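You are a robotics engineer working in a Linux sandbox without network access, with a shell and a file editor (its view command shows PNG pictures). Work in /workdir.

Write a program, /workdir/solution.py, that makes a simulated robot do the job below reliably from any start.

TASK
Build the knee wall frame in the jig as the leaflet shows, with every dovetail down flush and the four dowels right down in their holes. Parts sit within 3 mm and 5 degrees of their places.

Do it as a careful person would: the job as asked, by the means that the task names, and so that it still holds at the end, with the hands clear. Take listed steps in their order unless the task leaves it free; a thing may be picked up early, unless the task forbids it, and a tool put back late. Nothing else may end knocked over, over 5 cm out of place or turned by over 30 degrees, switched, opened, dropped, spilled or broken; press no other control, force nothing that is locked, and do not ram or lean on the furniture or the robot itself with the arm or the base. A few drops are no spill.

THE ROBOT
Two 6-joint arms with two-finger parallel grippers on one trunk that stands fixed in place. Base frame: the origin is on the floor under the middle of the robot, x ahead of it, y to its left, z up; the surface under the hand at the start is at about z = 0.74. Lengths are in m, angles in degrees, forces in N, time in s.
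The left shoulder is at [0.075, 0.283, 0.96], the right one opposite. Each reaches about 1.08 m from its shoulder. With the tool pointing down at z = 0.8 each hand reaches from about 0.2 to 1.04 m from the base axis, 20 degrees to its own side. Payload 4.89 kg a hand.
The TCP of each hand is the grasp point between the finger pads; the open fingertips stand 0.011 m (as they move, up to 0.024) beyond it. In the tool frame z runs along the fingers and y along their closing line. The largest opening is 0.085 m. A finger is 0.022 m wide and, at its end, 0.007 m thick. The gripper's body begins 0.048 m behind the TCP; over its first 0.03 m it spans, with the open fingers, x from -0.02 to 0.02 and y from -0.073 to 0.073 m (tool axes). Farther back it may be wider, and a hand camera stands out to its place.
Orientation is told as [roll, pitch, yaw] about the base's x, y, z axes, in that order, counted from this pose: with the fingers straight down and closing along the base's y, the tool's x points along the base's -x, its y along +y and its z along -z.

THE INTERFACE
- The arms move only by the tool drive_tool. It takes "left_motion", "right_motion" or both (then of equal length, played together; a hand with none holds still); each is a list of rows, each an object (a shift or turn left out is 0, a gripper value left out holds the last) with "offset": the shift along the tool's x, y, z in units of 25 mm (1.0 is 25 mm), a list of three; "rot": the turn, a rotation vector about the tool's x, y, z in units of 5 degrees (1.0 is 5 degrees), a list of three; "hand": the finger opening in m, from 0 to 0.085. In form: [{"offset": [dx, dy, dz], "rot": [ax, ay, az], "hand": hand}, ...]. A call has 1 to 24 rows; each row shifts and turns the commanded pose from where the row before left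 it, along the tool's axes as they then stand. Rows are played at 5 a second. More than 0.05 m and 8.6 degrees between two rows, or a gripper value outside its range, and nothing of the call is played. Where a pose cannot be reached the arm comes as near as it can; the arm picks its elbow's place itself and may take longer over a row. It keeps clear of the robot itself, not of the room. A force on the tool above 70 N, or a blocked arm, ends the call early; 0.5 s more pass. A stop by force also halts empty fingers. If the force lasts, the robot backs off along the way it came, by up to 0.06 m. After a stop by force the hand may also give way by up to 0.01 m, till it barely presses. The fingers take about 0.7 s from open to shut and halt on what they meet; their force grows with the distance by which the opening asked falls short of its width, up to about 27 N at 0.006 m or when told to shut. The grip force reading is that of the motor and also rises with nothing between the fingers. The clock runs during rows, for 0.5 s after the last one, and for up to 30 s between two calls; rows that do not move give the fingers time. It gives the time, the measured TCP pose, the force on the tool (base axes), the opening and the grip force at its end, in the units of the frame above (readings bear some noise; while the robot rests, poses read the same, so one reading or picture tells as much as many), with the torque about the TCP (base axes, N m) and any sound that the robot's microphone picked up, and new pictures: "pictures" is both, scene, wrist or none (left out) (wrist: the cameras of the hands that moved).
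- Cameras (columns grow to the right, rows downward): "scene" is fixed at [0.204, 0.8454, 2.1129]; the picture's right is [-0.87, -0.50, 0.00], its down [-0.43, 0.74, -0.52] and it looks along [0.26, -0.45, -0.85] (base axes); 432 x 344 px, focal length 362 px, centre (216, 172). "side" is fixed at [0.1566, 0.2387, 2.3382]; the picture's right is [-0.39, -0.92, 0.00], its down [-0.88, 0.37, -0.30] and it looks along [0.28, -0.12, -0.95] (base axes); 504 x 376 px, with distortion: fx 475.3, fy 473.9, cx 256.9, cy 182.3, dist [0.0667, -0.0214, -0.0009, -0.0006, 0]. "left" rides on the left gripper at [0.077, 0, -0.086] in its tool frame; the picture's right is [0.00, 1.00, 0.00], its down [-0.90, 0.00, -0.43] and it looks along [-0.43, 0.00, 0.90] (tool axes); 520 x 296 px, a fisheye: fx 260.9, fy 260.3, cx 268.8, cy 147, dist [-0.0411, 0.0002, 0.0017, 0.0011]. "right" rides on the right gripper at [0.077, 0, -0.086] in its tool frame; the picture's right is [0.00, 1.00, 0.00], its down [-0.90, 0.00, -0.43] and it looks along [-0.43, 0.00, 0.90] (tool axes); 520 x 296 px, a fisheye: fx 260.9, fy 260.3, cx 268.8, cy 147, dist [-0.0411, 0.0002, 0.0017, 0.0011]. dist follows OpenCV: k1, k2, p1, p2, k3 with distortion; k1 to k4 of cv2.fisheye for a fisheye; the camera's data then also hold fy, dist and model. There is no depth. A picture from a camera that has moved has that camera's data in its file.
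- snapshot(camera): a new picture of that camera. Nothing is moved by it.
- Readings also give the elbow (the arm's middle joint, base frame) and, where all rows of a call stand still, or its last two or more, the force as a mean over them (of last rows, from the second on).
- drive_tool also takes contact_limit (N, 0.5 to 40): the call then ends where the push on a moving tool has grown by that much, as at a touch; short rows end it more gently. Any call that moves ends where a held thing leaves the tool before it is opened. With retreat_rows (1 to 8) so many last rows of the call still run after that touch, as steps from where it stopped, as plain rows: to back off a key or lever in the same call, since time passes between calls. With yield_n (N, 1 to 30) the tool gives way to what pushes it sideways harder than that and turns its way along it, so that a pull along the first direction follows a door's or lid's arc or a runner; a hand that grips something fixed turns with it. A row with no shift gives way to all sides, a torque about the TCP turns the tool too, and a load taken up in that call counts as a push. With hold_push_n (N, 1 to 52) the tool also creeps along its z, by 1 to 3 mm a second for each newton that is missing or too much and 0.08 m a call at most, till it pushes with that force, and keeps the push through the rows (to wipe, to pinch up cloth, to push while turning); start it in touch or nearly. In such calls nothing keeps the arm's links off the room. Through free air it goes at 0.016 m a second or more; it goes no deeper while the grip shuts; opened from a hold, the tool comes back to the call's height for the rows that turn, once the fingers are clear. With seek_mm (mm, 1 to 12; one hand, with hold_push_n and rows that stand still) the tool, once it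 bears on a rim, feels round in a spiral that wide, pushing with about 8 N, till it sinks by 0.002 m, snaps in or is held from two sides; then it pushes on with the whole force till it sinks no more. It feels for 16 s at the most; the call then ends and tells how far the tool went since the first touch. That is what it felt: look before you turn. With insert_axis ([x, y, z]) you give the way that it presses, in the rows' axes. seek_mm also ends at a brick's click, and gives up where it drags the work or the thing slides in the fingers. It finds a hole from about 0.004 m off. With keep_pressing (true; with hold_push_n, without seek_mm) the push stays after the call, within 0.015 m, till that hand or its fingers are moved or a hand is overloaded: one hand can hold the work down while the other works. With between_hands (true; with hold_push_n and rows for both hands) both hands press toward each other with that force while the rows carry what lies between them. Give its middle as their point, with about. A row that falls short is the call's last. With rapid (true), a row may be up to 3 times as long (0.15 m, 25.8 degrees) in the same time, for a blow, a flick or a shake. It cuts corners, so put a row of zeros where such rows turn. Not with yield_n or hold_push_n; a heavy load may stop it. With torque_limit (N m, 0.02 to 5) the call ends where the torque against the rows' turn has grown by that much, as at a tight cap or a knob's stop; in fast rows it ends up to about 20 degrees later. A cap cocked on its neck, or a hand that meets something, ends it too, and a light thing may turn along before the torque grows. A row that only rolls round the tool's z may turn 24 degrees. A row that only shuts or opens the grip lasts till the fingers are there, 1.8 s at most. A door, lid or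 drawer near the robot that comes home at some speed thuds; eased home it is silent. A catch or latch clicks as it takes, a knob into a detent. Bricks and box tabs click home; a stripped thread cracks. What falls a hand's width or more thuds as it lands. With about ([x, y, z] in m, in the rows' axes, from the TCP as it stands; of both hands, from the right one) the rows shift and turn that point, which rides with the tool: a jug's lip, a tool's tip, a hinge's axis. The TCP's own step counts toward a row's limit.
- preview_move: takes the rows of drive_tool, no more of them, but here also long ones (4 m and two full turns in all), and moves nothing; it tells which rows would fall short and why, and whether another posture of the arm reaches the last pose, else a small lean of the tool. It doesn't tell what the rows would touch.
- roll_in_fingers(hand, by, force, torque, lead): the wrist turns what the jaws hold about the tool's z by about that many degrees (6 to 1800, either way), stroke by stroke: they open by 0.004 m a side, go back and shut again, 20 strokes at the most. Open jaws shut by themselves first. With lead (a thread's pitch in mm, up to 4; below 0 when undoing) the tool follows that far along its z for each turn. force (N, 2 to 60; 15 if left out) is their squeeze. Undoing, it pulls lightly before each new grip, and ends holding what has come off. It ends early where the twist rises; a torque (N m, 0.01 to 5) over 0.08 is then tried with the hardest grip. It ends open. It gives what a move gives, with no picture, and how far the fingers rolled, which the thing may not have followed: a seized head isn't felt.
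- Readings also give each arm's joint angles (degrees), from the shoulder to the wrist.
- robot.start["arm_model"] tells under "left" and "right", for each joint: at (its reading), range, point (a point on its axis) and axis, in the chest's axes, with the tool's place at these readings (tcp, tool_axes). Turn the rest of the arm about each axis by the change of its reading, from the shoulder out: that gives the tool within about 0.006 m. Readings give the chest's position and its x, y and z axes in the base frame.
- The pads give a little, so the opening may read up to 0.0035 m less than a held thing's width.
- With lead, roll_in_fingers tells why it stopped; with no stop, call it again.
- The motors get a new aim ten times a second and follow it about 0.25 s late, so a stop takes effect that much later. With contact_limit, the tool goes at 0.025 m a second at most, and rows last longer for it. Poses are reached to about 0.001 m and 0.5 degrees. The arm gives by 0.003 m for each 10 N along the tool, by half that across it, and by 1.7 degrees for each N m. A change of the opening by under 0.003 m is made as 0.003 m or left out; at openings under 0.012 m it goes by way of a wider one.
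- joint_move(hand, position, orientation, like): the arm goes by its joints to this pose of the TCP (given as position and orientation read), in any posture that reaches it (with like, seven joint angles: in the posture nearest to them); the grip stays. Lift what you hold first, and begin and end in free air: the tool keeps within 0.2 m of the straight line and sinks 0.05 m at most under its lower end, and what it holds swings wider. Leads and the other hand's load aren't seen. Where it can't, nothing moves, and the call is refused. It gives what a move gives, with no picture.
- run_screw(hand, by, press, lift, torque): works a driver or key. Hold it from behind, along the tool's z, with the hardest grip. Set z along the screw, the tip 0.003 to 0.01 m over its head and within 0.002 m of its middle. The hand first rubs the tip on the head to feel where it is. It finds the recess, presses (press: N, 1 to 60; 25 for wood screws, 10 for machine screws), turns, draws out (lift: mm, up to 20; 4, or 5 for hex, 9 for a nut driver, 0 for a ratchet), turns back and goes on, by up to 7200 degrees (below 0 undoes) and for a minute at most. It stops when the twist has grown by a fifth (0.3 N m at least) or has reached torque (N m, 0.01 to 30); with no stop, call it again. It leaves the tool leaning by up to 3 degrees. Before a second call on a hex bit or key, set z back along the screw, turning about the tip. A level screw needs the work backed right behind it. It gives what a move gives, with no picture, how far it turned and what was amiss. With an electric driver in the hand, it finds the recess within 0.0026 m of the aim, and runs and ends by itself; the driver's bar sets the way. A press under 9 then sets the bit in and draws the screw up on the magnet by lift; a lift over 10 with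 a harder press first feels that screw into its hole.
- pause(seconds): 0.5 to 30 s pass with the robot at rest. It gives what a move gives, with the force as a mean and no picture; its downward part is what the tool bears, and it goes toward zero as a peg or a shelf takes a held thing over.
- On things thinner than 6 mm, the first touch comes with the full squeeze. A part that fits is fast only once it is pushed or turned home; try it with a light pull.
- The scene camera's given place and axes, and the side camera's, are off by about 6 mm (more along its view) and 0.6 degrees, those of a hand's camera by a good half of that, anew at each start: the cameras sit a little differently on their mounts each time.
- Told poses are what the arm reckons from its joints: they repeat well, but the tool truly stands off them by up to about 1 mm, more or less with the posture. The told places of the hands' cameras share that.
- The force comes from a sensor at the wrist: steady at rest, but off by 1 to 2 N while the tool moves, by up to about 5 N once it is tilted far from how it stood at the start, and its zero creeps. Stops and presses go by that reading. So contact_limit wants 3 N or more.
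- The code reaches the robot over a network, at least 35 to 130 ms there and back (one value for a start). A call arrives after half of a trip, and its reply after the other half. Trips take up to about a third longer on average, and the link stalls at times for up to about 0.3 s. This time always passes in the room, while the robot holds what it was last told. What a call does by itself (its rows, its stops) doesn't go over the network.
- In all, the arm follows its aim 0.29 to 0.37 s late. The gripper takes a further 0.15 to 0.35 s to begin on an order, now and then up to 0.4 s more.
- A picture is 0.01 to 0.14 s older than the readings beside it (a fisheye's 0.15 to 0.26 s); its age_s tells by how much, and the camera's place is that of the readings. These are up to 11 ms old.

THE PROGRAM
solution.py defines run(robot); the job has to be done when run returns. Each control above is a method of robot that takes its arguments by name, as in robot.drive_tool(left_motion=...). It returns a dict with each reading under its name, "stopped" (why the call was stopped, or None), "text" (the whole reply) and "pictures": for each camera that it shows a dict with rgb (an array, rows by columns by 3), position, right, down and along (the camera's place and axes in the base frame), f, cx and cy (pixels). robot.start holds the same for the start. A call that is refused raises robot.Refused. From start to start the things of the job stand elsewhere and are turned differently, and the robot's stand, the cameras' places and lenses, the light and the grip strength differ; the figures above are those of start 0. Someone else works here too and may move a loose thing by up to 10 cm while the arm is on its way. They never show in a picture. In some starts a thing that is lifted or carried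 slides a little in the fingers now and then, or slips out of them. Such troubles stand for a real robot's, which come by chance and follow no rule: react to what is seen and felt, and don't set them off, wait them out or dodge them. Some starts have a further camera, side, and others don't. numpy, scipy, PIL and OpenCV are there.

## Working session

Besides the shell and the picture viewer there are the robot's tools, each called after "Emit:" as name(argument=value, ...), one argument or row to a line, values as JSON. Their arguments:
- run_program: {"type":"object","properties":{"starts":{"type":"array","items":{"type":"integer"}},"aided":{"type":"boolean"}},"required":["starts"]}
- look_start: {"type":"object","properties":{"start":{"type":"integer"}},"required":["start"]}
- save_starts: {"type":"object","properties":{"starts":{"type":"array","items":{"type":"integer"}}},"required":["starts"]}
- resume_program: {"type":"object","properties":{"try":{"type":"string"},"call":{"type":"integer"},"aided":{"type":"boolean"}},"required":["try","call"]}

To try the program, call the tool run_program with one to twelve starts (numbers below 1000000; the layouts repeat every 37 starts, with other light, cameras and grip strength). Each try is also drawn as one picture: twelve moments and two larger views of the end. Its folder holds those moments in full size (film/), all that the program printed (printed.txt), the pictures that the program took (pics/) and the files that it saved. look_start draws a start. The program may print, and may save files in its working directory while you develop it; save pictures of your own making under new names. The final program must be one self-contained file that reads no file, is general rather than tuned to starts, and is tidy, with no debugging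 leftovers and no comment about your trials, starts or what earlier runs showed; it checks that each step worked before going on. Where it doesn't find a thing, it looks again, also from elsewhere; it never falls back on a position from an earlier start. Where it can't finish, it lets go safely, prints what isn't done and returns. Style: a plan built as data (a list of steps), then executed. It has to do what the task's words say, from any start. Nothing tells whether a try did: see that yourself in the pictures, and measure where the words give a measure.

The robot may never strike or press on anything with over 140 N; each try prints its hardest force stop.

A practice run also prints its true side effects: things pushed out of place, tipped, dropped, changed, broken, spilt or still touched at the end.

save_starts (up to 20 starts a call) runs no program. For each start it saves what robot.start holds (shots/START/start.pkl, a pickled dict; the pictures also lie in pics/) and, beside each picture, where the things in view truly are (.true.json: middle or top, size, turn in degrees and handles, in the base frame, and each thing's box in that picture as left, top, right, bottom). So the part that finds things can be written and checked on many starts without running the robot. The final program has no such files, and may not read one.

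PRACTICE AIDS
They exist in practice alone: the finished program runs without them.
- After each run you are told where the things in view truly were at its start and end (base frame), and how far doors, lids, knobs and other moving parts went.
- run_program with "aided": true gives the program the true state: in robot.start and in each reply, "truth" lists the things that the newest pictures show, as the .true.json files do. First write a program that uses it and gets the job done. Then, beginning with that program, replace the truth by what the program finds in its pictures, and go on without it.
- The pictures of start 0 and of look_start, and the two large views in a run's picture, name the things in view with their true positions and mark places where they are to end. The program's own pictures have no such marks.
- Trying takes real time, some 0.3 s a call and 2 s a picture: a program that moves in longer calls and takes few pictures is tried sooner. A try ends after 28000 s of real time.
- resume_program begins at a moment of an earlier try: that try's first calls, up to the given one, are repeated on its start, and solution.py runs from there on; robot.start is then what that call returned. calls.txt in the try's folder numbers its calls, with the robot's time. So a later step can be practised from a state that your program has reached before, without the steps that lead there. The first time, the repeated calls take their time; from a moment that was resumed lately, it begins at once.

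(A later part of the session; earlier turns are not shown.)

Emit:
run_program(
  starts=[7,8,11],
  aided=true,
)

```text
start 7: the program ran to its end; ended at 1042 s after 485 calls; force stops 0; side effects: none; picture: runs/011_start7/film.png
truly, at the start (base frame, m): wall plate middle [0.565, 0.345, 0.772], turned -180.0 degrees; wall plate middle [0.577, -0.249, 0.772], turned 1.0 degrees; end stud middle [0.522, 0.51, 0.772], turned 0.0 degrees; end stud middle [0.551, -0.334, 0.772], turned 178.0 degrees; jamb stud middle [0.535, 0.446, 0.772], turned -1.0 degrees; jamb stud middle [0.521, -0.413, 0.772], turned 2.0 degrees; hatch rail middle [0.439, 0.622, 0.772], turned 28.0 degrees; hatch rail middle [0.577, -0.542, 0.772], turned -11.0 degrees; dovetailed nogging middle [0.612, 0.645, 0.771], turned -134.0 degrees; dovetailed nogging middle [0.849, -0.459, 0.771], turned -158.0 degrees; jack stud middle [0.848, 0.595, 0.771], turned -36.0 degrees; jack stud middle [0.413, -0.524, 0.771], turned -121.0 degrees; locating dowel middle [0.845, -0.013, 0.777], turned -90.0 degrees; locating dowel middle [0.845, -0.058, 0.777], turned -90.0 degrees; locating dowel middle [0.845, -0.103, 0.777], turned -90.0 degrees; locating dowel middle [0.845, -0.148, 0.777], turned -90.0 degrees
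truly, at the end (base frame, m): wall plate middle [0.394, 0.05, 0.784], turned -90.0 degrees; wall plate middle [0.756, 0.05, 0.784], turned 90.0 degrees; end stud middle [0.574, 0.271, 0.784], turned 0.0 degrees; end stud middle [0.574, -0.171, 0.784], turned -180.0 degrees; jamb stud middle [0.576, 0.151, 0.784], turned 0.0 degrees; jamb stud middle [0.575, -0.051, 0.784], turned -180.0 degrees; hatch rail middle [0.663, 0.05, 0.784], turned 90.0 degrees; hatch rail middle [0.487, 0.049, 0.784], turned -90.0 degrees; dovetailed nogging middle [0.575, 0.211, 0.783], turned 90.0 degrees; dovetailed nogging middle [0.575, -0.111, 0.783], turned 90.0 degrees; jack stud middle [0.71, 0.05, 0.783], turned 0.0 degrees; jack stud middle [0.44, 0.049, 0.783], turned -180.0 degrees; locating dowel middle [0.764, 0.211, 0.807], turned -90.0 degrees; locating dowel middle [0.792, 0.014, 0.758], turned -174.0 degrees; locating dowel middle [0.764, -0.111, 0.807], turned -90.0 degrees; locating dowel middle [0.385, -0.111, 0.807], turned -90.0 degrees
Setback: the right arm was stopped: stopped in row 5 (right hand): the held thing left the tool; the commanded pose is now the measured one.
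Setback: there is no way to take the dowel to its hole.
Setback: there is no way to take the dowel to its hole.
Setback: there is no way to take the dowel to its hole.
Setback: there is no way to take the dowel to its hole.
Setback: there is no way to take the dowel to its hole.
Setback: there is no way to take the dowel to its hole.
Setback: there is no way to take the dowel to its hole.
Setback: there is no way to take the dowel to its hole.
Setback: there is no way to take the dowel to its hole.
Not done: dowel at (-0.188, +0.161) in the jig.

start 8: the program ran to its end; ended at 802 s after 364 calls; force stops 0; side effects: none; picture: runs/011_start8/film.png
truly, at the start (base frame, m): wall plate middle [0.633, 0.36, 0.772], turned -179.0 degrees; wall plate middle [0.761, -0.26, 0.772], turned 0.0 degrees; end stud middle [0.565, 0.538, 0.772], turned 7.0 degrees; end stud middle [0.592, -0.341, 0.772], turned 2.0 degrees; jamb stud middle [0.604, 0.458, 0.772], turned 0.0 degrees; jamb stud middle [0.642, -0.41, 0.772], turned -2.0 degrees; hatch rail middle [0.481, 0.656, 0.772], turned 20.0 degrees; hatch rail middle [0.737, -0.544, 0.772], turned 155.0 degrees; dovetailed nogging middle [0.736, 0.668, 0.771], turned -30.0 degrees; dovetailed nogging middle [0.976, -0.354, 0.771], turned -13.0 degrees; jack stud middle [0.872, 0.509, 0.771], turned -178.0 degrees; jack stud middle [0.486, -0.517, 0.771], turned 1.0 degrees; locating dowel middle [0.895, -0.013, 0.777], turned -90.0 degrees; locating dowel middle [0.895, -0.058, 0.777], turned -90.0 degrees; locating dowel middle [0.895, -0.103, 0.777], turned -90.0 degrees; locating dowel middle [0.895, -0.148, 0.777], turned -90.0 degrees
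truly, at the end (base frame, m): wall plate middle [0.444, 0.049, 0.784], turned -90.0 degrees; wall plate middle [0.806, 0.05, 0.784], turned 90.0 degrees; end stud middle [0.625, 0.27, 0.784], turned 0.0 degrees; end stud middle [0.626, -0.172, 0.784], turned -180.0 degrees; jamb stud middle [0.625, 0.151, 0.784], turned 0.0 degrees; jamb stud middle [0.625, -0.052, 0.784], turned -180.0 degrees; hatch rail middle [0.537, 0.05, 0.784], turned -90.0 degrees; hatch rail middle [0.713, 0.05, 0.784], turned 90.0 degrees; dovetailed nogging middle [0.625, 0.21, 0.783], turned 90.0 degrees; dovetailed nogging middle [0.625, -0.112, 0.783], turned 90.0 degrees; jack stud middle [0.759, 0.05, 0.783], turned 180.0 degrees; jack stud middle [0.49, 0.05, 0.783], turned 0.0 degrees; locating dowel middle [0.814, 0.211, 0.807], turned -90.0 degrees; locating dowel middle [0.436, 0.21, 0.807], turned -90.0 degrees; locating dowel middle [0.814, -0.112, 0.807], turned -109.0 degrees; locating dowel middle [0.436, -0.112, 0.807], turned -99.0 degrees
The frame is built and dowelled.

start 11: the program ran to its end; ended at 745 s after 349 calls; force stops 0; side effects: none; picture: runs/011_start11/film.png
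truly, at the start (base frame, m): wall plate middle [0.57, 0.318, 0.772], turned 179.0 degrees; wall plate middle [0.512, -0.308, 0.772], turned -2.0 degrees; end stud middle [0.48, 0.47, 0.772], turned 0.0 degrees; end stud middle [0.449, -0.376, 0.772], turned -2.0 degrees; jamb stud middle [0.515, 0.409, 0.772], turned -2.0 degrees; jamb stud middle [0.518, -0.473, 0.772], turned 0.0 degrees; hatch rail middle [0.376, 0.584, 0.772], turned 36.0 degrees; hatch rail middle [0.633, -0.58, 0.772], turned 23.0 degrees; dovetailed nogging middle [0.583, 0.564, 0.771], turned 176.0 degrees; dovetailed nogging middle [0.735, -0.41, 0.771], turned -8.0 degrees; jack stud middle [0.751, 0.465, 0.771], turned -113.0 degrees; jack stud middle [0.387, -0.565, 0.771], turned 144.0 degrees; locating dowel middle [0.795, -0.063, 0.777], turned -90.0 degrees; locating dowel middle [0.795, -0.108, 0.777], turned -90.0 degrees; locating dowel middle [0.795, -0.153, 0.777], turned -90.0 degrees; locating dowel middle [0.795, -0.198, 0.777], turned -90.0 degrees
truly, at the end (base frame, m): wall plate middle [0.706, 0.001, 0.784], turned 90.0 degrees; wall plate middle [0.344, 0.001, 0.784], turned -90.0 degrees; end stud middle [0.524, 0.222, 0.784], turned 0.0 degrees; end stud middle [0.525, -0.22, 0.784], turned -180.0 degrees; jamb stud middle [0.524, 0.101, 0.784], turned 0.0 degrees; jamb stud middle [0.524, -0.1, 0.784], turned -180.0 degrees; hatch rail middle [0.436, 0.001, 0.784], turned -90.0 degrees; hatch rail middle [0.612, 0.0, 0.784], turned 90.0 degrees; dovetailed nogging middle [0.524, 0.161, 0.783], turned 90.0 degrees; dovetailed nogging middle [0.525, -0.16, 0.783], turned -90.0 degrees; jack stud middle [0.658, 0.001, 0.783], turned -180.0 degrees; jack stud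 middle [0.39, 0.001, 0.783], turned -180.0 degrees; locating dowel middle [0.714, 0.162, 0.807], turned -90.0 degrees; locating dowel middle [0.336, 0.162, 0.807], turned -90.0 degrees; locating dowel middle [0.714, -0.16, 0.807], turned -90.0 degrees; locating dowel middle [0.336, -0.161, 0.807], turned -90.0 degrees
The frame is built and dowelled.
```

```bash
cd /workdir && for r in 011_start7 010_start11 010_start8 010_start7; do grep -B3 -A1 "left the tool; the comm" runs/$r/log.txt | grep "^#" | grep -v pic | cut -c1-135; echo; done; grep -m2 -A1 "found" runs/011_start7/log.txt | cut -c1-200; grep -h "fit held" runs/01[01]*/log.txt | awk '{for(i=1;i<=NF;i++) if($i=="moved"){z=$(i+3); if (z>2.5||z<-2.5) print}}' | cut -c1-100 | head
```

```text
#336 r t734 n2 [845.7 -56.8 811.5] [0.1 -0.3 0.0] F[0.7 0.1 0.1] T[-0.02 0.08 0.00] g12.0  
#337 r t736 n5 [845.6 -56.5 841.9] [0.1 -0.3 0.0] F[0.8 -0.1 -0.9] T[0.00 0.12 -0.01] g12.0  
#338 r t737 n5 [846.1 -57.5 921.4] [0.1 -0.3 0.0] F[0.4 -0.2 -0.1] T[0.03 0.06 -0.02] g12.0  
#339 r t739 n19 [743.2 6.5 920.8] [0.0 -0.5 0.0] F[1.4 -0.3 -0.7] T[0.04 0.19 -0.01] g0.0  stopped in row 5 (right hand): the held thin
#340 r t740 n2 [742.8 6.7 920.9] [0.1 -0.3 0.0] F[1.4 -0.4 -0.1] T[0.06 0.19 0.00] g0.0  

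#85 r t192 n5 [512.2 -307.1 821.4] [0.2 -0.3 -1.7] F[0.2 0.4 -4.6] T[-0.06 0.06 0.00] g38.1  
#86 r t193 n5 [512.5 -306.9 889.5] [0.6 -0.2 -1.7] F[-0.2 0.2 0.5] T[-0.03 -0.01 -0.01] g0.0  stopped in row 5 (right hand): the held t
#87 r t194 n2 [512.6 -307.0 889.4] [0.6 -0.1 -1.7] F[0.7 -0.2 0.1] T[0.04 0.11 0.00] g0.0  

#182 r t406 n5 [976.6 -353.8 820.7] [-0.3 -10.3 -13.5] F[-0.3 0.2 -0.7] T[0.01 -0.03 0.01] g38.1  
#183 r t408 n5 [977.0 -354.2 888.5] [0.1 -10.0 -13.6] F[-0.4 0.2 -1.0] T[-0.01 -0.08 0.01] g38.1  
#184 r t412 n16 [672.3 -144.8 887.5] [-0.1 -9.7 76.2] F[1.1 0.2 0.4] T[-0.01 0.15 0.03] g19.1  stopped in row 14 (right hand): the held
#185 r t413 n2 [672.5 -144.5 887.5] [0.0 -9.6 76.2] F[0.7 0.2 0.7] T[-0.03 0.10 0.01] g0.0  

#249 l t542 n5 [848.6 594.3 821.0] [-0.1 -0.2 -35.6] F[0.2 0.5 -2.0] T[-0.06 0.02 -0.01] g38.0  
#250 l t544 n5 [849.0 594.6 889.2] [-0.1 -0.2 -35.6] F[-0.6 0.6 -1.3] T[-0.08 -0.10 0.01] g38.0  
#251 l t547 n20 [757.6 236.5 887.8] [0.2 -0.3 -11.9] F[-0.4 0.8 -1.1] T[-0.11 -0.08 0.00] g0.0  stopped in row 13 (left hand): the held
#252 l t548 n2 [757.6 236.3 887.9] [0.0 -0.2 -11.9] F[0.1 0.5 -0.8] T[-0.07 0.01 0.02] g0.0  

   found  unknown [] missing ['dowel']
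   truth {('locating d', (0.792, 0.014, 0.758), -174.0, 90)}
--
   found dowel/lying[793.4 14.1 764.0][0.0 0.0 96.1][0.82 0.66] unknown [] missing []
   truth {('locating d', (0.792, 0.014, 0.758), -174.0, 90)}
   fit held nogging moved [1.61 -0.81 3.25 0.01 0.15 -0.16] sup [1.00 0.56] [625.9 -60.2 814.5][0.0 
   fit held hatch rail moved [0.50 -1.20 2.58 0.05 -0.18 0.02] sup [0.98 0.64] [662.1 48.9 814.4][0.
   fit held wall plate moved [0.23 0.65 -3.35 0.11 -0.15 -0.12] sup [0.92 0.99] [805.9 49.7 896.4][0
   fit held end stud moved [-0.05 -0.74 -4.52 0.08 -0.13 -0.10] sup [0.97 0.99] [625.3 -171.9 896.1]
   fit held jamb stud moved [0.05 1.13 -2.51 0.22 0.24 -0.12] sup [0.99 0.88] [525.0 102.7 814.7][0.
   fit held dowel moved [-0.26 0.46 4.15 -0.05 0.24 -0.00] sup [0.64 0.50] [354.5 -159.5 899.6][-0.1
   fit held dowel moved [-0.34 0.39 2.71 -0.06 0.54 0.00] sup [0.86 0.45] [786.9 211.7 898.9][-0.2 -
   fit held wall plate moved [0.45 0.12 -7.80 0.02 -4.41 -0.33] sup [0.54 0.58] [444.2 49.1 875.8][-
   fit held wall plate moved [0.43 0.19 -5.88 -0.02 -0.11 -0.12] sup [0.95 0.98] [444.7 49.2 815.5][
   fit held jamb stud moved [0.10 0.63 -4.92 0.13 0.13 -0.10] sup [1.00 0.99] [625.6 151.0 814.8][0.
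```

```bash
cd /workdir; ls; wc -l src/*.py; cat mk.sh hk.sh; ls runs
```

```text
__pycache__
hk.sh
main.py
mk.sh
old
pics
runs
shots
solution.py
src
start0
tmp
  418 src/a_geo.py
  508 src/b_vis.py
  138 src/c_arm.py
  634 src/d_job.py
   65 src/devtail.py
   41 src/harness.py
   28 src/stat.py
 1832 total
#!/bin/bash
cd /workdir; cat src/a_geo.py src/b_vis.py src/c_arm.py src/d_job.py > main.py
if [ "$1" = final ]; then cp main.py solution.py; else cat main.py src/devtail.py > solution.py; fi
python3 -m py_compile solution.py && wc -l main.py
#!/bin/bash
cd /workdir; ./mk.sh; cat src/harness.py >> solution.py; echo "SEED = $1; CHANCE = $2" >> solution.py
003_start6
004_start0
005_start0
006_start10
006_start14
006_start16
006_start17
006_start24
006_start29
006_start3
006_start33
006_start34
006_start36
006_start4
006_start6
007_start0
007_start3
007_start6
008_start1
008_start10
008_start11
008_start12
008_start13
008_start14
008_start2
008_start4
008_start5
008_start7
008_start8
008_start9
009_start4
010_start11
010_start14
010_start7
010_start8
011_start11
011_start7
011_start8
```

```bash
cd /workdir; cat src/a_geo.py
```

```text
"""Builds the dovetailed knee wall frame in its jig and sets its four dowels.

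Everything is found and measured with the two hand cameras, by fitting the known shapes of the
things to the edges in the pictures. Poses are 4 x 4 matrices, lengths are in m and angles in
degrees. A thing's origin is the middle of its top, with x along it and z up.
"""
from collections import Counter
from copy import copy
from dataclasses import dataclass, replace
from itertools import islice, product

import cv2
import numpy as np
from scipy.spatial.transform import Rotation

TABLE = 0.74
WIDTH, HEIGHT, TAIL = 0.038, 0.063, 0.0145
BOARD = TABLE + 0.012
FRAME_TOP = BOARD + HEIGHT
DOWEL_RADIUS, DOWEL_LENGTH, DOWEL_CHAMFER = 0.006, 0.065, 0.002
HOLE_RADIUS, HOLE_DEPTH = 0.0064, 0.040
RACKED_DOWEL_TOP = TABLE + 0.070
WIDE_OPEN = 0.085
TRAVEL_HEIGHT = TABLE + 0.19
LOWEST_WRIST = TABLE + 0.12
LOOK_BACK = 0.14
ROLL_ANGLE = 64
ATTEMPTS = 10


# ---------------------------------------------------------------- poses

def pose(x=0.0, y=0.0, z=0.0, roll=0.0, pitch=0.0, yaw=0.0):
    return compose(Rotation.from_euler("xyz", [roll, pitch, yaw], degrees=True).as_matrix(), (x, y, z))


def compose(rotation, position):
    matrix = np.eye(4)
    matrix[:3, :3], matrix[:3, 3] = rotation, position
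    return matrix


def twisted(twist):
    """The pose for a shift (three values) and a rotation vector in degrees (three more)."""
    return compose(cv2.Rodrigues(np.radians(twist[3:]))[0], twist[:3])


def twist_between(start, end):
    step = inverse(start) @ end
    return np.r_[step[:3, 3], Rotation.from_matrix(step[:3, :3]).as_rotvec(degrees=True)]


def inverse(matrix):
    return compose(matrix[:3, :3].T, -matrix[:3, :3].T @ matrix[:3, 3])


def apply(matrix, points):
    return np.asarray(points) @ matrix[:3, :3].T + matrix[:3, 3]


def raised(matrix, rise):
    return pose(z=rise) @ matrix


def unit(vectors):
    return vectors / (np.linalg.norm(vectors, axis=-1, keepdims=True) + 1e-12)


def ramp(values, low, high):
    return np.clip((values - low) / (high - low), 0, 1)


def wrap(angle):
    return (angle + 180) % 360 - 180


def heading(matrix):
    return np.degrees(np.arctan2(matrix[1, 0], matrix[0, 0]))


FINGERS_DOWN = pose(pitch=180)


# ---------------------------------------------------------------- room for the hand

def box(low, high, frame=np.eye(4)):
    """A box as the pose of its middle and its half sizes."""
    return frame @ pose(*np.add(low, high) / 2), np.subtract(high, low) / 2


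def box_points(low, high, spacing):
    counts = np.ceil(np.subtract(high, low) / spacing).astype(int) + 1
    return np.array(list(product(*map(np.linspace, low, high, counts))))


def fingertip_reach(opening):
    """How far the fingertips stand beyond the TCP."""
    return 0.024 - 0.0572 * (0.995 - np.sqrt(1 - (opening / 0.1144 - 0.1) ** 2))


FINGER_SECTIONS = [(0, 0.007, 0.011), (0.006, 0.0125, 0.012), (0.009, 0.014, 0.012), (0.018, 0.014, 0.012),
                   (0.028, 0.014, 0.012), (0.037, 0.014, 0.012), (0.041, 0.0195, 0.013), (0.047, 0.031, 0.014)]
PALM_POINTS = np.vstack([box_points((-0.018, -0.07, -0.078), (0.018, 0.07, -0.048), 0.02),
                         box_points((-0.04, -0.04, -0.25), (0.04, 0.04, -0.08), 0.04),
                         box_points((0.045, -0.03, -0.12), (0.1, 0.03, -0.07), 0.03)])


def hand_points(opening):
    """Points all over the hand and its camera, in the tool's frame."""
    tip = fingertip_reach(opening)
    fingers = [(k * half_width, side * (opening / 2 + share * thickness), tip - back)
               for (back, thickness, half_width), k, side, share
               in product(FINGER_SECTIONS, (-1, 0, 1), (1, -1), (0, 0.5, 1))]
    return np.vstack([fingers, PALM_POINTS])


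class Obstacles:
    """The boxes that some things fill, widened by a berth."""

    def __init__(self, things, berth=0.0):
        boxes = [(inverse(thing.pose @ middle), half + (berth, berth, 0))
                 for thing in things for middle, half in thing.shape.boxes]
        self.frames, self.halves = map(np.array, zip(*boxes))

    def distances(self, points):
        """How far each point is from the nearest box; below zero inside one."""
        local = points @ self.frames[:, :3, :3].mT + self.frames[:, None, :3, 3]
        return (np.abs(local) - self.halves[:, None]).max(axis=2).min(axis=0)

    def room(self, tool, points):
        """The least gap between points that ride with the tool and the boxes or the table."""
        points = apply(tool, points)
        return min(self.distances(points).min(), points[:, 2].min() - TABLE)


# ---------------------------------------------------------------- shapes

@dataclass
class Edges:
    """Points on a thing's edges as one camera sees them, in the thing's own frame."""
    points: np.ndarray
    along: np.ndarray
    outward: np.ndarray
    weight: np.ndarray
    crosswise: np.ndarray


@dataclass(eq=False)
class Hold:
    """A way to take a thing: the tool's pose in the thing's frame, and the carried shape's in the tool's."""
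    cost: float
    tool: np.ndarray
    grip: np.ndarray
    opening: float
    margin: float


def trace(corners, spacing=0.003):
    """Points and directions along a closed outline that runs anticlockwise round the material."""
    points, along = [], []
    for start, end in zip(corners, np.roll(corners, -1, axis=0)):
        length = np.linalg.norm(end - start)
        count = max(1, int((length - 0.003) / spacing))
        margin = min(0.0015 / length, 0.4)
        share = margin + (np.arange(count) + 0.5) / count * (1 - 2 * margin)
        points.append(start + share[:, None] * (end - start))
        along.append(np.tile((end - start) / length, (count, 1)))
    points, along = (np.pad(np.vstack(rows), ((0, 0), (0, 1))) for rows in (points, along))
    return points, along, np.cross(along, [0, 0, 1])


class Bar:
    """A timber as it lies, known by the outline of its upper face."""
    colour, contrast, push = (1, 0, 0), 0.10, 11

    def __init__(self, name, body, length, width, height, outline):
        self.name, self.body, self.length, self.width, self.height = name, body, length, width, height
        self.carried, self.boxes = self, [box((-length / 2, -width / 2, -height), (length / 2, width / 2, 0))]
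        self.points, self.along, self.outward = trace(np.array(outline))
        self.crosswise = np.abs(self.points[:, 1]) < width / 2 - 1e-4
        self.end_holds = self.holds_at((body / 2 - 0.012, 0.012 - body / 2), (0, 20, -20), (0,))
        beside = [pose(end * (length / 2 + 0.017), 0, fingertip_reach(0) + 0.016 - height, yaw=flip) @ FINGERS_DOWN
                  for end, flip in product((1, -1), (0, 180))]
        self.pushes = [Hold(400, tool, inverse(tool), 0, 0.002) for tool in beside]

    def edges(self, eye):
        """Where a side shows beyond the outline the edge is weaker and counts less."""
        sight = eye - self.points
        side_angle = self.height * np.sum(sight * self.outward, axis=1) / np.sum(sight ** 2, axis=1)
        weight = np.select([side_angle < 0.003, side_angle < 0.014], [1.0, 0.05], 0.4)
        return Edges(self.points, self.along, self.outward, weight, self.crosswise)

    def holds_at(self, shifts, tilts=range(-20, 51, 10), rolls=(0, 10, -10, 18, -18)):
        """Leaning the hand gains reach. Narrow or shallow holds are for where other things are close."""
        styles = [(0, 0.012, 0.011, 0.003), (25, 0.012, 0.005, 0.001), (40, 0, 0.005, 0.0005), (120, 0, 0.005, -0.004)]
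        holds = []
        for (cost, depth, play, margin), shift, tilt, roll in product(styles, shifts, tilts, rolls):
            if abs(shift) < self.body / 2 - 0.01 and not (roll and (cost or shift != shifts[0])):
                tool = pose(shift, 0, -depth * np.cos(np.radians(tilt)) ** 2, pitch=tilt) @ FINGERS_DOWN
                cost += abs(tilt) + 6 * abs(roll) + 1000 * min(abs(shift), 0.05)
                holds += [Hold(cost, turned @ pose(roll=roll), inverse(turned), self.width + play, margin)
                          for turned in (tool, pose(yaw=180) @ tool)]
        return holds


class Timber(Bar):
    """An upright member of the frame; sockets are given as (place along it, side)."""

    def __init__(self, name, body, sockets=(), tails=True):
        self.kind, self.sockets, self.tails = self, sockets, tails
        outline = np.vstack([self._half(body / 2, 1), -self._half(body / 2, -1)])
        super().__init__(name, body, body + 2 * TAIL * tails, WIDTH, HEIGHT, outline)
        self.symmetries = (0,) if sockets else (0, 180)
        self.holds = self.holds_at((0, 0.012, -0.012, 0.025, -0.025, 0.045, -0.045))
        self.on_side, self.upside_down = Toppled(self, HEIGHT, WIDTH), Toppled(self, WIDTH, HEIGHT)

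    def _half(self, end, side):
        face, floor = WIDTH / 2, WIDTH / 2 - 0.0153
        corners = [(end, face)]
        for x in sorted((x * side for x, s in self.sockets if s == side), reverse=True):
            corners += [(x + 0.0087, face), (x + 0.0127, floor), (x - 0.0127, floor), (x - 0.0087, face)]
        corners.append((-end, face))
        if self.tails:
            corners += [(-end, 0.008), (-end - TAIL, 0.012), (-end - TAIL, -0.012), (-end, -0.008)]
        return np.array(corners)


class Toppled(Bar):
    """A timber that lies upside down, or on its side with its top toward +y."""
    symmetries = (0,)

    def __init__(self, timber, width, height):
        self.kind, end, face = timber, timber.body / 2, width / 2
        foot = end - 0.0025 * timber.tails
        if width > height and timber.tails:
            half = [(foot, -face), (end, 0.018 - face), (end, face - 0.04), (end + TAIL, face - 0.037), (end + TAIL, face)]
        else:
            half = [(foot, -face), (foot, face)]
        super().__init__(timber.name, timber.body, timber.length, width, height, half + [(-x, y) for x, y in half[::-1]])
        self.points[np.abs(self.points[:, 0]) > end + 1e-4, 2] = -0.008
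        shifts = (0.024, -0.024, 0.045, -0.045) if timber.sockets else (0, 0.012, -0.012, 0.025, -0.025)
        self.holds = self.holds_at(shifts)
        tips = [pose(shifts[0] * side, 0, fingertip_reach(width) - 0.011, yaw=flip) @ FINGERS_DOWN
                for side, flip in product((1, -1), (0, 180))]
        self.fingertip_holds = [Hold(0, tool, inverse(tool), width + 0.008, 0.001) for tool in tips]


class Jig:
    """The board with its twelve chamfered stops and the rack; the origin is the middle of the frame's top."""
    colour, contrast = (1, 0, -1), 0.15
    stops = [(a * x, b * y, wide, long) for a in (1, -1) for b in (1, -1) for x, y, wide, long in
             [(0.2106, 0.160, 0.02, 0.06), (0.1514, 0.161, 0.02, 0.036), (0.181, 0.2507, 0.032, 0.02)]]
    profile = np.array([(0.0, -0.063), (0.0, -0.049), (0.0035, -0.041)])

    def __init__(self):
        square = np.array([(1, 1), (-1, 1), (-1, -1), (1, -1)]) / 2
        self.outlines = [square * (wide, long) + (x, y) for x, y, wide, long in self.stops]
        self.points, self.along, self.outward = map(np.vstack, zip(*map(trace, self.outlines)))
        self.boxes = [box((*outline[2], -0.075), (*outline[0], -0.041)) for outline in self.outlines]
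        self.boxes += [box((-0.229, -0.27, -0.1), (0.229, 0.27, -0.063)), box((0.25, -0.225, -0.1), (0.29, -0.035, -0.043))]

    def edges(self, eye):
        rings = np.array([self.points - inset * self.outward + (0, 0, z) for inset, z in self.profile])
        sight = rings - eye
        outermost = np.argmax(np.sum(sight * self.outward, axis=2) / -sight[..., 2], axis=0)
        points = rings[outermost, np.arange(len(outermost))]
        return Edges(points, self.along, self.outward, np.where(outermost, 1.0, 0.1), self.along[:, 0] != 0)


class Dowel:
    """A standing dowel, known by its silhouette down to the depth to which it is exposed."""
    name, colour, contrast, push = "dowel", (1, -1.15, 0), 0.05, 9
    length = width = 2 * DOWEL_RADIUS
    body, height, opening = length, DOWEL_LENGTH, 0.028
    symmetries = range(0, 360, 20)
    boxes = [box((-DOWEL_RADIUS, -DOWEL_RADIUS, -DOWEL_LENGTH), (DOWEL_RADIUS, DOWEL_RADIUS, 0))]

    def __init__(self, exposed, kind=None):
        self.exposed = exposed
        self.kind = self.carried = kind or self
        self.holds = [self._hold(tilt, turn) for tilt, turn in product(range(-20, 51, 10), self.symmetries)]

    def _hold(self, tilt, turn):
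        """So shallow that the fingertips clear the frame when the dowel is right down."""
        depth = 0.0225 - 0.010 * np.cos(np.radians(tilt)) - 0.011 * abs(np.sin(np.radians(tilt)))
        tool = pose(z=-depth, pitch=tilt) @ FINGERS_DOWN @ pose(z=-0.014)
        return Hold(abs(tilt), pose(yaw=turn) @ tool, inverse(tool), self.opening, 0.001)

    def edges(self, eye):
        toward = np.arctan2(eye[1], eye[0])
        depth = np.arange(0.004, self.exposed - 0.003, 0.002)
        graze = np.arccos(DOWEL_RADIUS / max(np.hypot(eye[0], eye[1]), DOWEL_RADIUS))
        arc = np.linspace(-1, 1, 9)
        runs = [(toward + graze + 0 * depth, depth, False), (toward - graze + 0 * depth, depth, False),
                (toward + np.pi * (eye[2] > 0) + arc, 0 * arc + DOWEL_CHAMFER, True)]
        if self.exposed >= DOWEL_LENGTH:
            runs.append((toward + np.pi * (eye[2] < -DOWEL_LENGTH) + arc, 0 * arc + DOWEL_LENGTH - DOWEL_CHAMFER, True))
        angle, depth = (np.concatenate([run[k] for run in runs]) for k in (0, 1))
        end = np.concatenate([np.full(len(run[0]), run[2]) for run in runs])
        radial = np.c_[np.cos(angle), np.sin(angle), 0 * angle]
        along = np.where(end[:, None], np.cross([0, 0, 1], radial), [0, 0, 1])
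        return Edges(radial * DOWEL_RADIUS - np.outer(depth, [0, 0, 1]), along, radial, np.where(end, 1, 0.3), end)


class LyingDowel:
    """A dowel on its side. It is taken with the hand at a slant, to be stood up in the air."""
    name, colour, contrast = Dowel.name, Dowel.colour, Dowel.contrast
    length, width, height = DOWEL_LENGTH, 2 * DOWEL_RADIUS, 2 * DOWEL_RADIUS
    boxes = [box((-length / 2, -DOWEL_RADIUS, -height), (length / 2, DOWEL_RADIUS, 0))]
    standing = pose(length / 2, 0, -DOWEL_RADIUS, pitch=90)

    def __init__(self, kind):
        self.kind = self.carried = kind
        self.holds = []
        for slant, turn, flip, opening in product((55, 45, 35), (0, 180), (0, 180), (0.028, 0.018)):
            lean = pose(pitch=slant) @ FINGERS_DOWN
            corner = lean @ pose(0.011, 0, fingertip_reach(self.width))
            tool = pose(0.016, 0, 0.0015 - self.height) @ pose(*-corner[:3, 3] * (0.6, 0, 1)) @ lean @ pose(yaw=flip)
            cost = abs(slant - 50) + (30 if opening < 0.02 else 0)
            self.holds.append(Hold(cost, pose(yaw=turn) @ tool, inverse(tool) @ self.standing, opening, 0.0005))

    def edges(self, eye):
        edges, turn = self.kind.edges(apply(inverse(self.standing), eye)), self.standing[:3, :3].T
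        return Edges(apply(self.standing, edges.points), edges.along @ turn, edges.outward @ turn,
                     edges.weight, edges.crosswise)


class Hole:
    """The mouth of a dowel hole."""
    colour, contrast = (-1, 0, 0), 0.15

    def edges(self, eye):
        angle = np.linspace(0, 2 * np.pi, 24, endpoint=False)
        radial = np.c_[np.cos(angle), np.sin(angle), 0 * angle]
        return Edges(radial * HOLE_RADIUS, np.cross([0, 0, 1], radial), radial, np.ones(24), np.arange(24) % 2 > 0)


class Leaflet:
    """The front of the leaflet, an A3 tent card; the origin is the middle of its lower edge."""
    colour, contrast = (0, 0, 1), 0.08
    half_width, slope = 0.21, np.array([0.097, 0, 0.28])
    boxes = [box((-0.005, -0.215, -0.1), (0.2, 0.215, 0.3), pose(pitch=19.1))]

    def edges(self, eye):
        runs = [((0, -self.half_width, 0.005), (0, 2 * self.half_width, 0), (-1, 0, 0))]
        runs += [((0, side * self.half_width, 0), 0.7 * self.slope, (0, side, 0)) for side in (1, -1)]
        share = np.linspace(0.05, 0.95, 20)
        points = np.vstack([start + np.outer(share, run) for start, run, _ in runs])
        along, outward = (np.repeat([run[k] for run in runs], len(share), axis=0) for k in (1, 2))
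        return Edges(points, unit(along), outward, np.ones(len(points)), outward[:, 1] != 0)


PLATE = Timber("wall plate", 0.480, [(x, 1) for x in (-0.221, -0.101, 0, 0.101, 0.221)], tails=False)
END_STUD = Timber("end stud", 0.323, [(0, 1)])
JAMB_STUD = Timber("jamb stud", 0.323, [(0, 1), (-0.088, -1), (0.088, -1)])
HATCH_RAIL = Timber("hatch rail", 0.163, [(0, 1)])
NOGGING = Timber("nogging", 0.081)
JACK_STUD = Timber("jack stud", 0.054)
DOWEL = Dowel(DOWEL_LENGTH)
RACKED_DOWEL, SET_DOWEL = Dowel(0.038, DOWEL), Dowel(DOWEL_LENGTH - HOLE_DEPTH, DOWEL)
LYING_DOWEL, JIG, HOLE, LEAFLET = LyingDowel(DOWEL), Jig(), Hole(), Leaflet()

ON_THE_TABLE = (0.02, 0.02, 1e-5, 0.01, 0.01, 10)
ANY_WAY = (0.004, 0.004, 0.002, 2, 1, 3)


@dataclass(eq=False)
class Thing:
    """A shape at a pose. Slack is how far a fit may move it, as a twist in its own frame."""
    shape: object
    pose: np.ndarray
    slack: tuple = ON_THE_TABLE
    support: tuple = (0.0, 0.0)


def bulk(shape, inset=0.0):
    """Points all through a part, in its own frame."""
    middle, half = shape.boxes[0]
    return apply(middle, box_points(inset - half, half - inset, 0.03))


def level_under(thing):
    """The height of the table or of the board if the thing lies flat on it, else None."""
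    corners = footprint(thing)[:, 2] - thing.shape.height
    return next((level for level in (TABLE, BOARD) if np.abs(corners - level).max() < 0.004), None)


def footprint(thing, margin=0.0):
    square = np.array([(1, 1, 0), (-1, 1, 0), (-1, -1, 0), (1, -1, 0)])
    return apply(thing.pose, square * (thing.shape.length / 2 + margin, thing.shape.width / 2 + margin, 0))


# ---------------------------------------------------------------- the plan

@dataclass(eq=False)
class Step:
    """One part to set, with its place relative to the middle of the frame's top."""
    shape: object
    x: float
    y: float
    yaw: float = 0.0

    def __str__(self):
        return f"{self.shape.name} at ({self.x:+.3f}, {self.y:+.3f}) in the jig"


def build_plan():
    """The leaflet's order. A timber's sockets (the jamb's single one) face its own +y."""
    return [
        Step(PLATE, 0.181, 0, 90), Step(PLATE, -0.181, 0, -90),
        Step(END_STUD, 0, -0.221, 0), Step(END_STUD, 0, 0.221, 180),
        Step(JAMB_STUD, 0, -0.101, 180), Step(JAMB_STUD, 0, 0.101, 0),
        Step(NOGGING, 0, -0.161, 90), Step(NOGGING, 0, 0.161, 90),
        Step(HATCH_RAIL, 0.088, 0, -90), Step(HATCH_RAIL, -0.088, 0, 90),
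        Step(JACK_STUD, 0.1345, 0, 0), Step(JACK_STUD, -0.1345, 0, 0),
        Step(DOWEL, -0.1882, -0.161), Step(DOWEL, 0.1882, -0.161),
        Step(DOWEL, 0.1882, 0.161), Step(DOWEL, -0.1882, 0.161),
    ]
```

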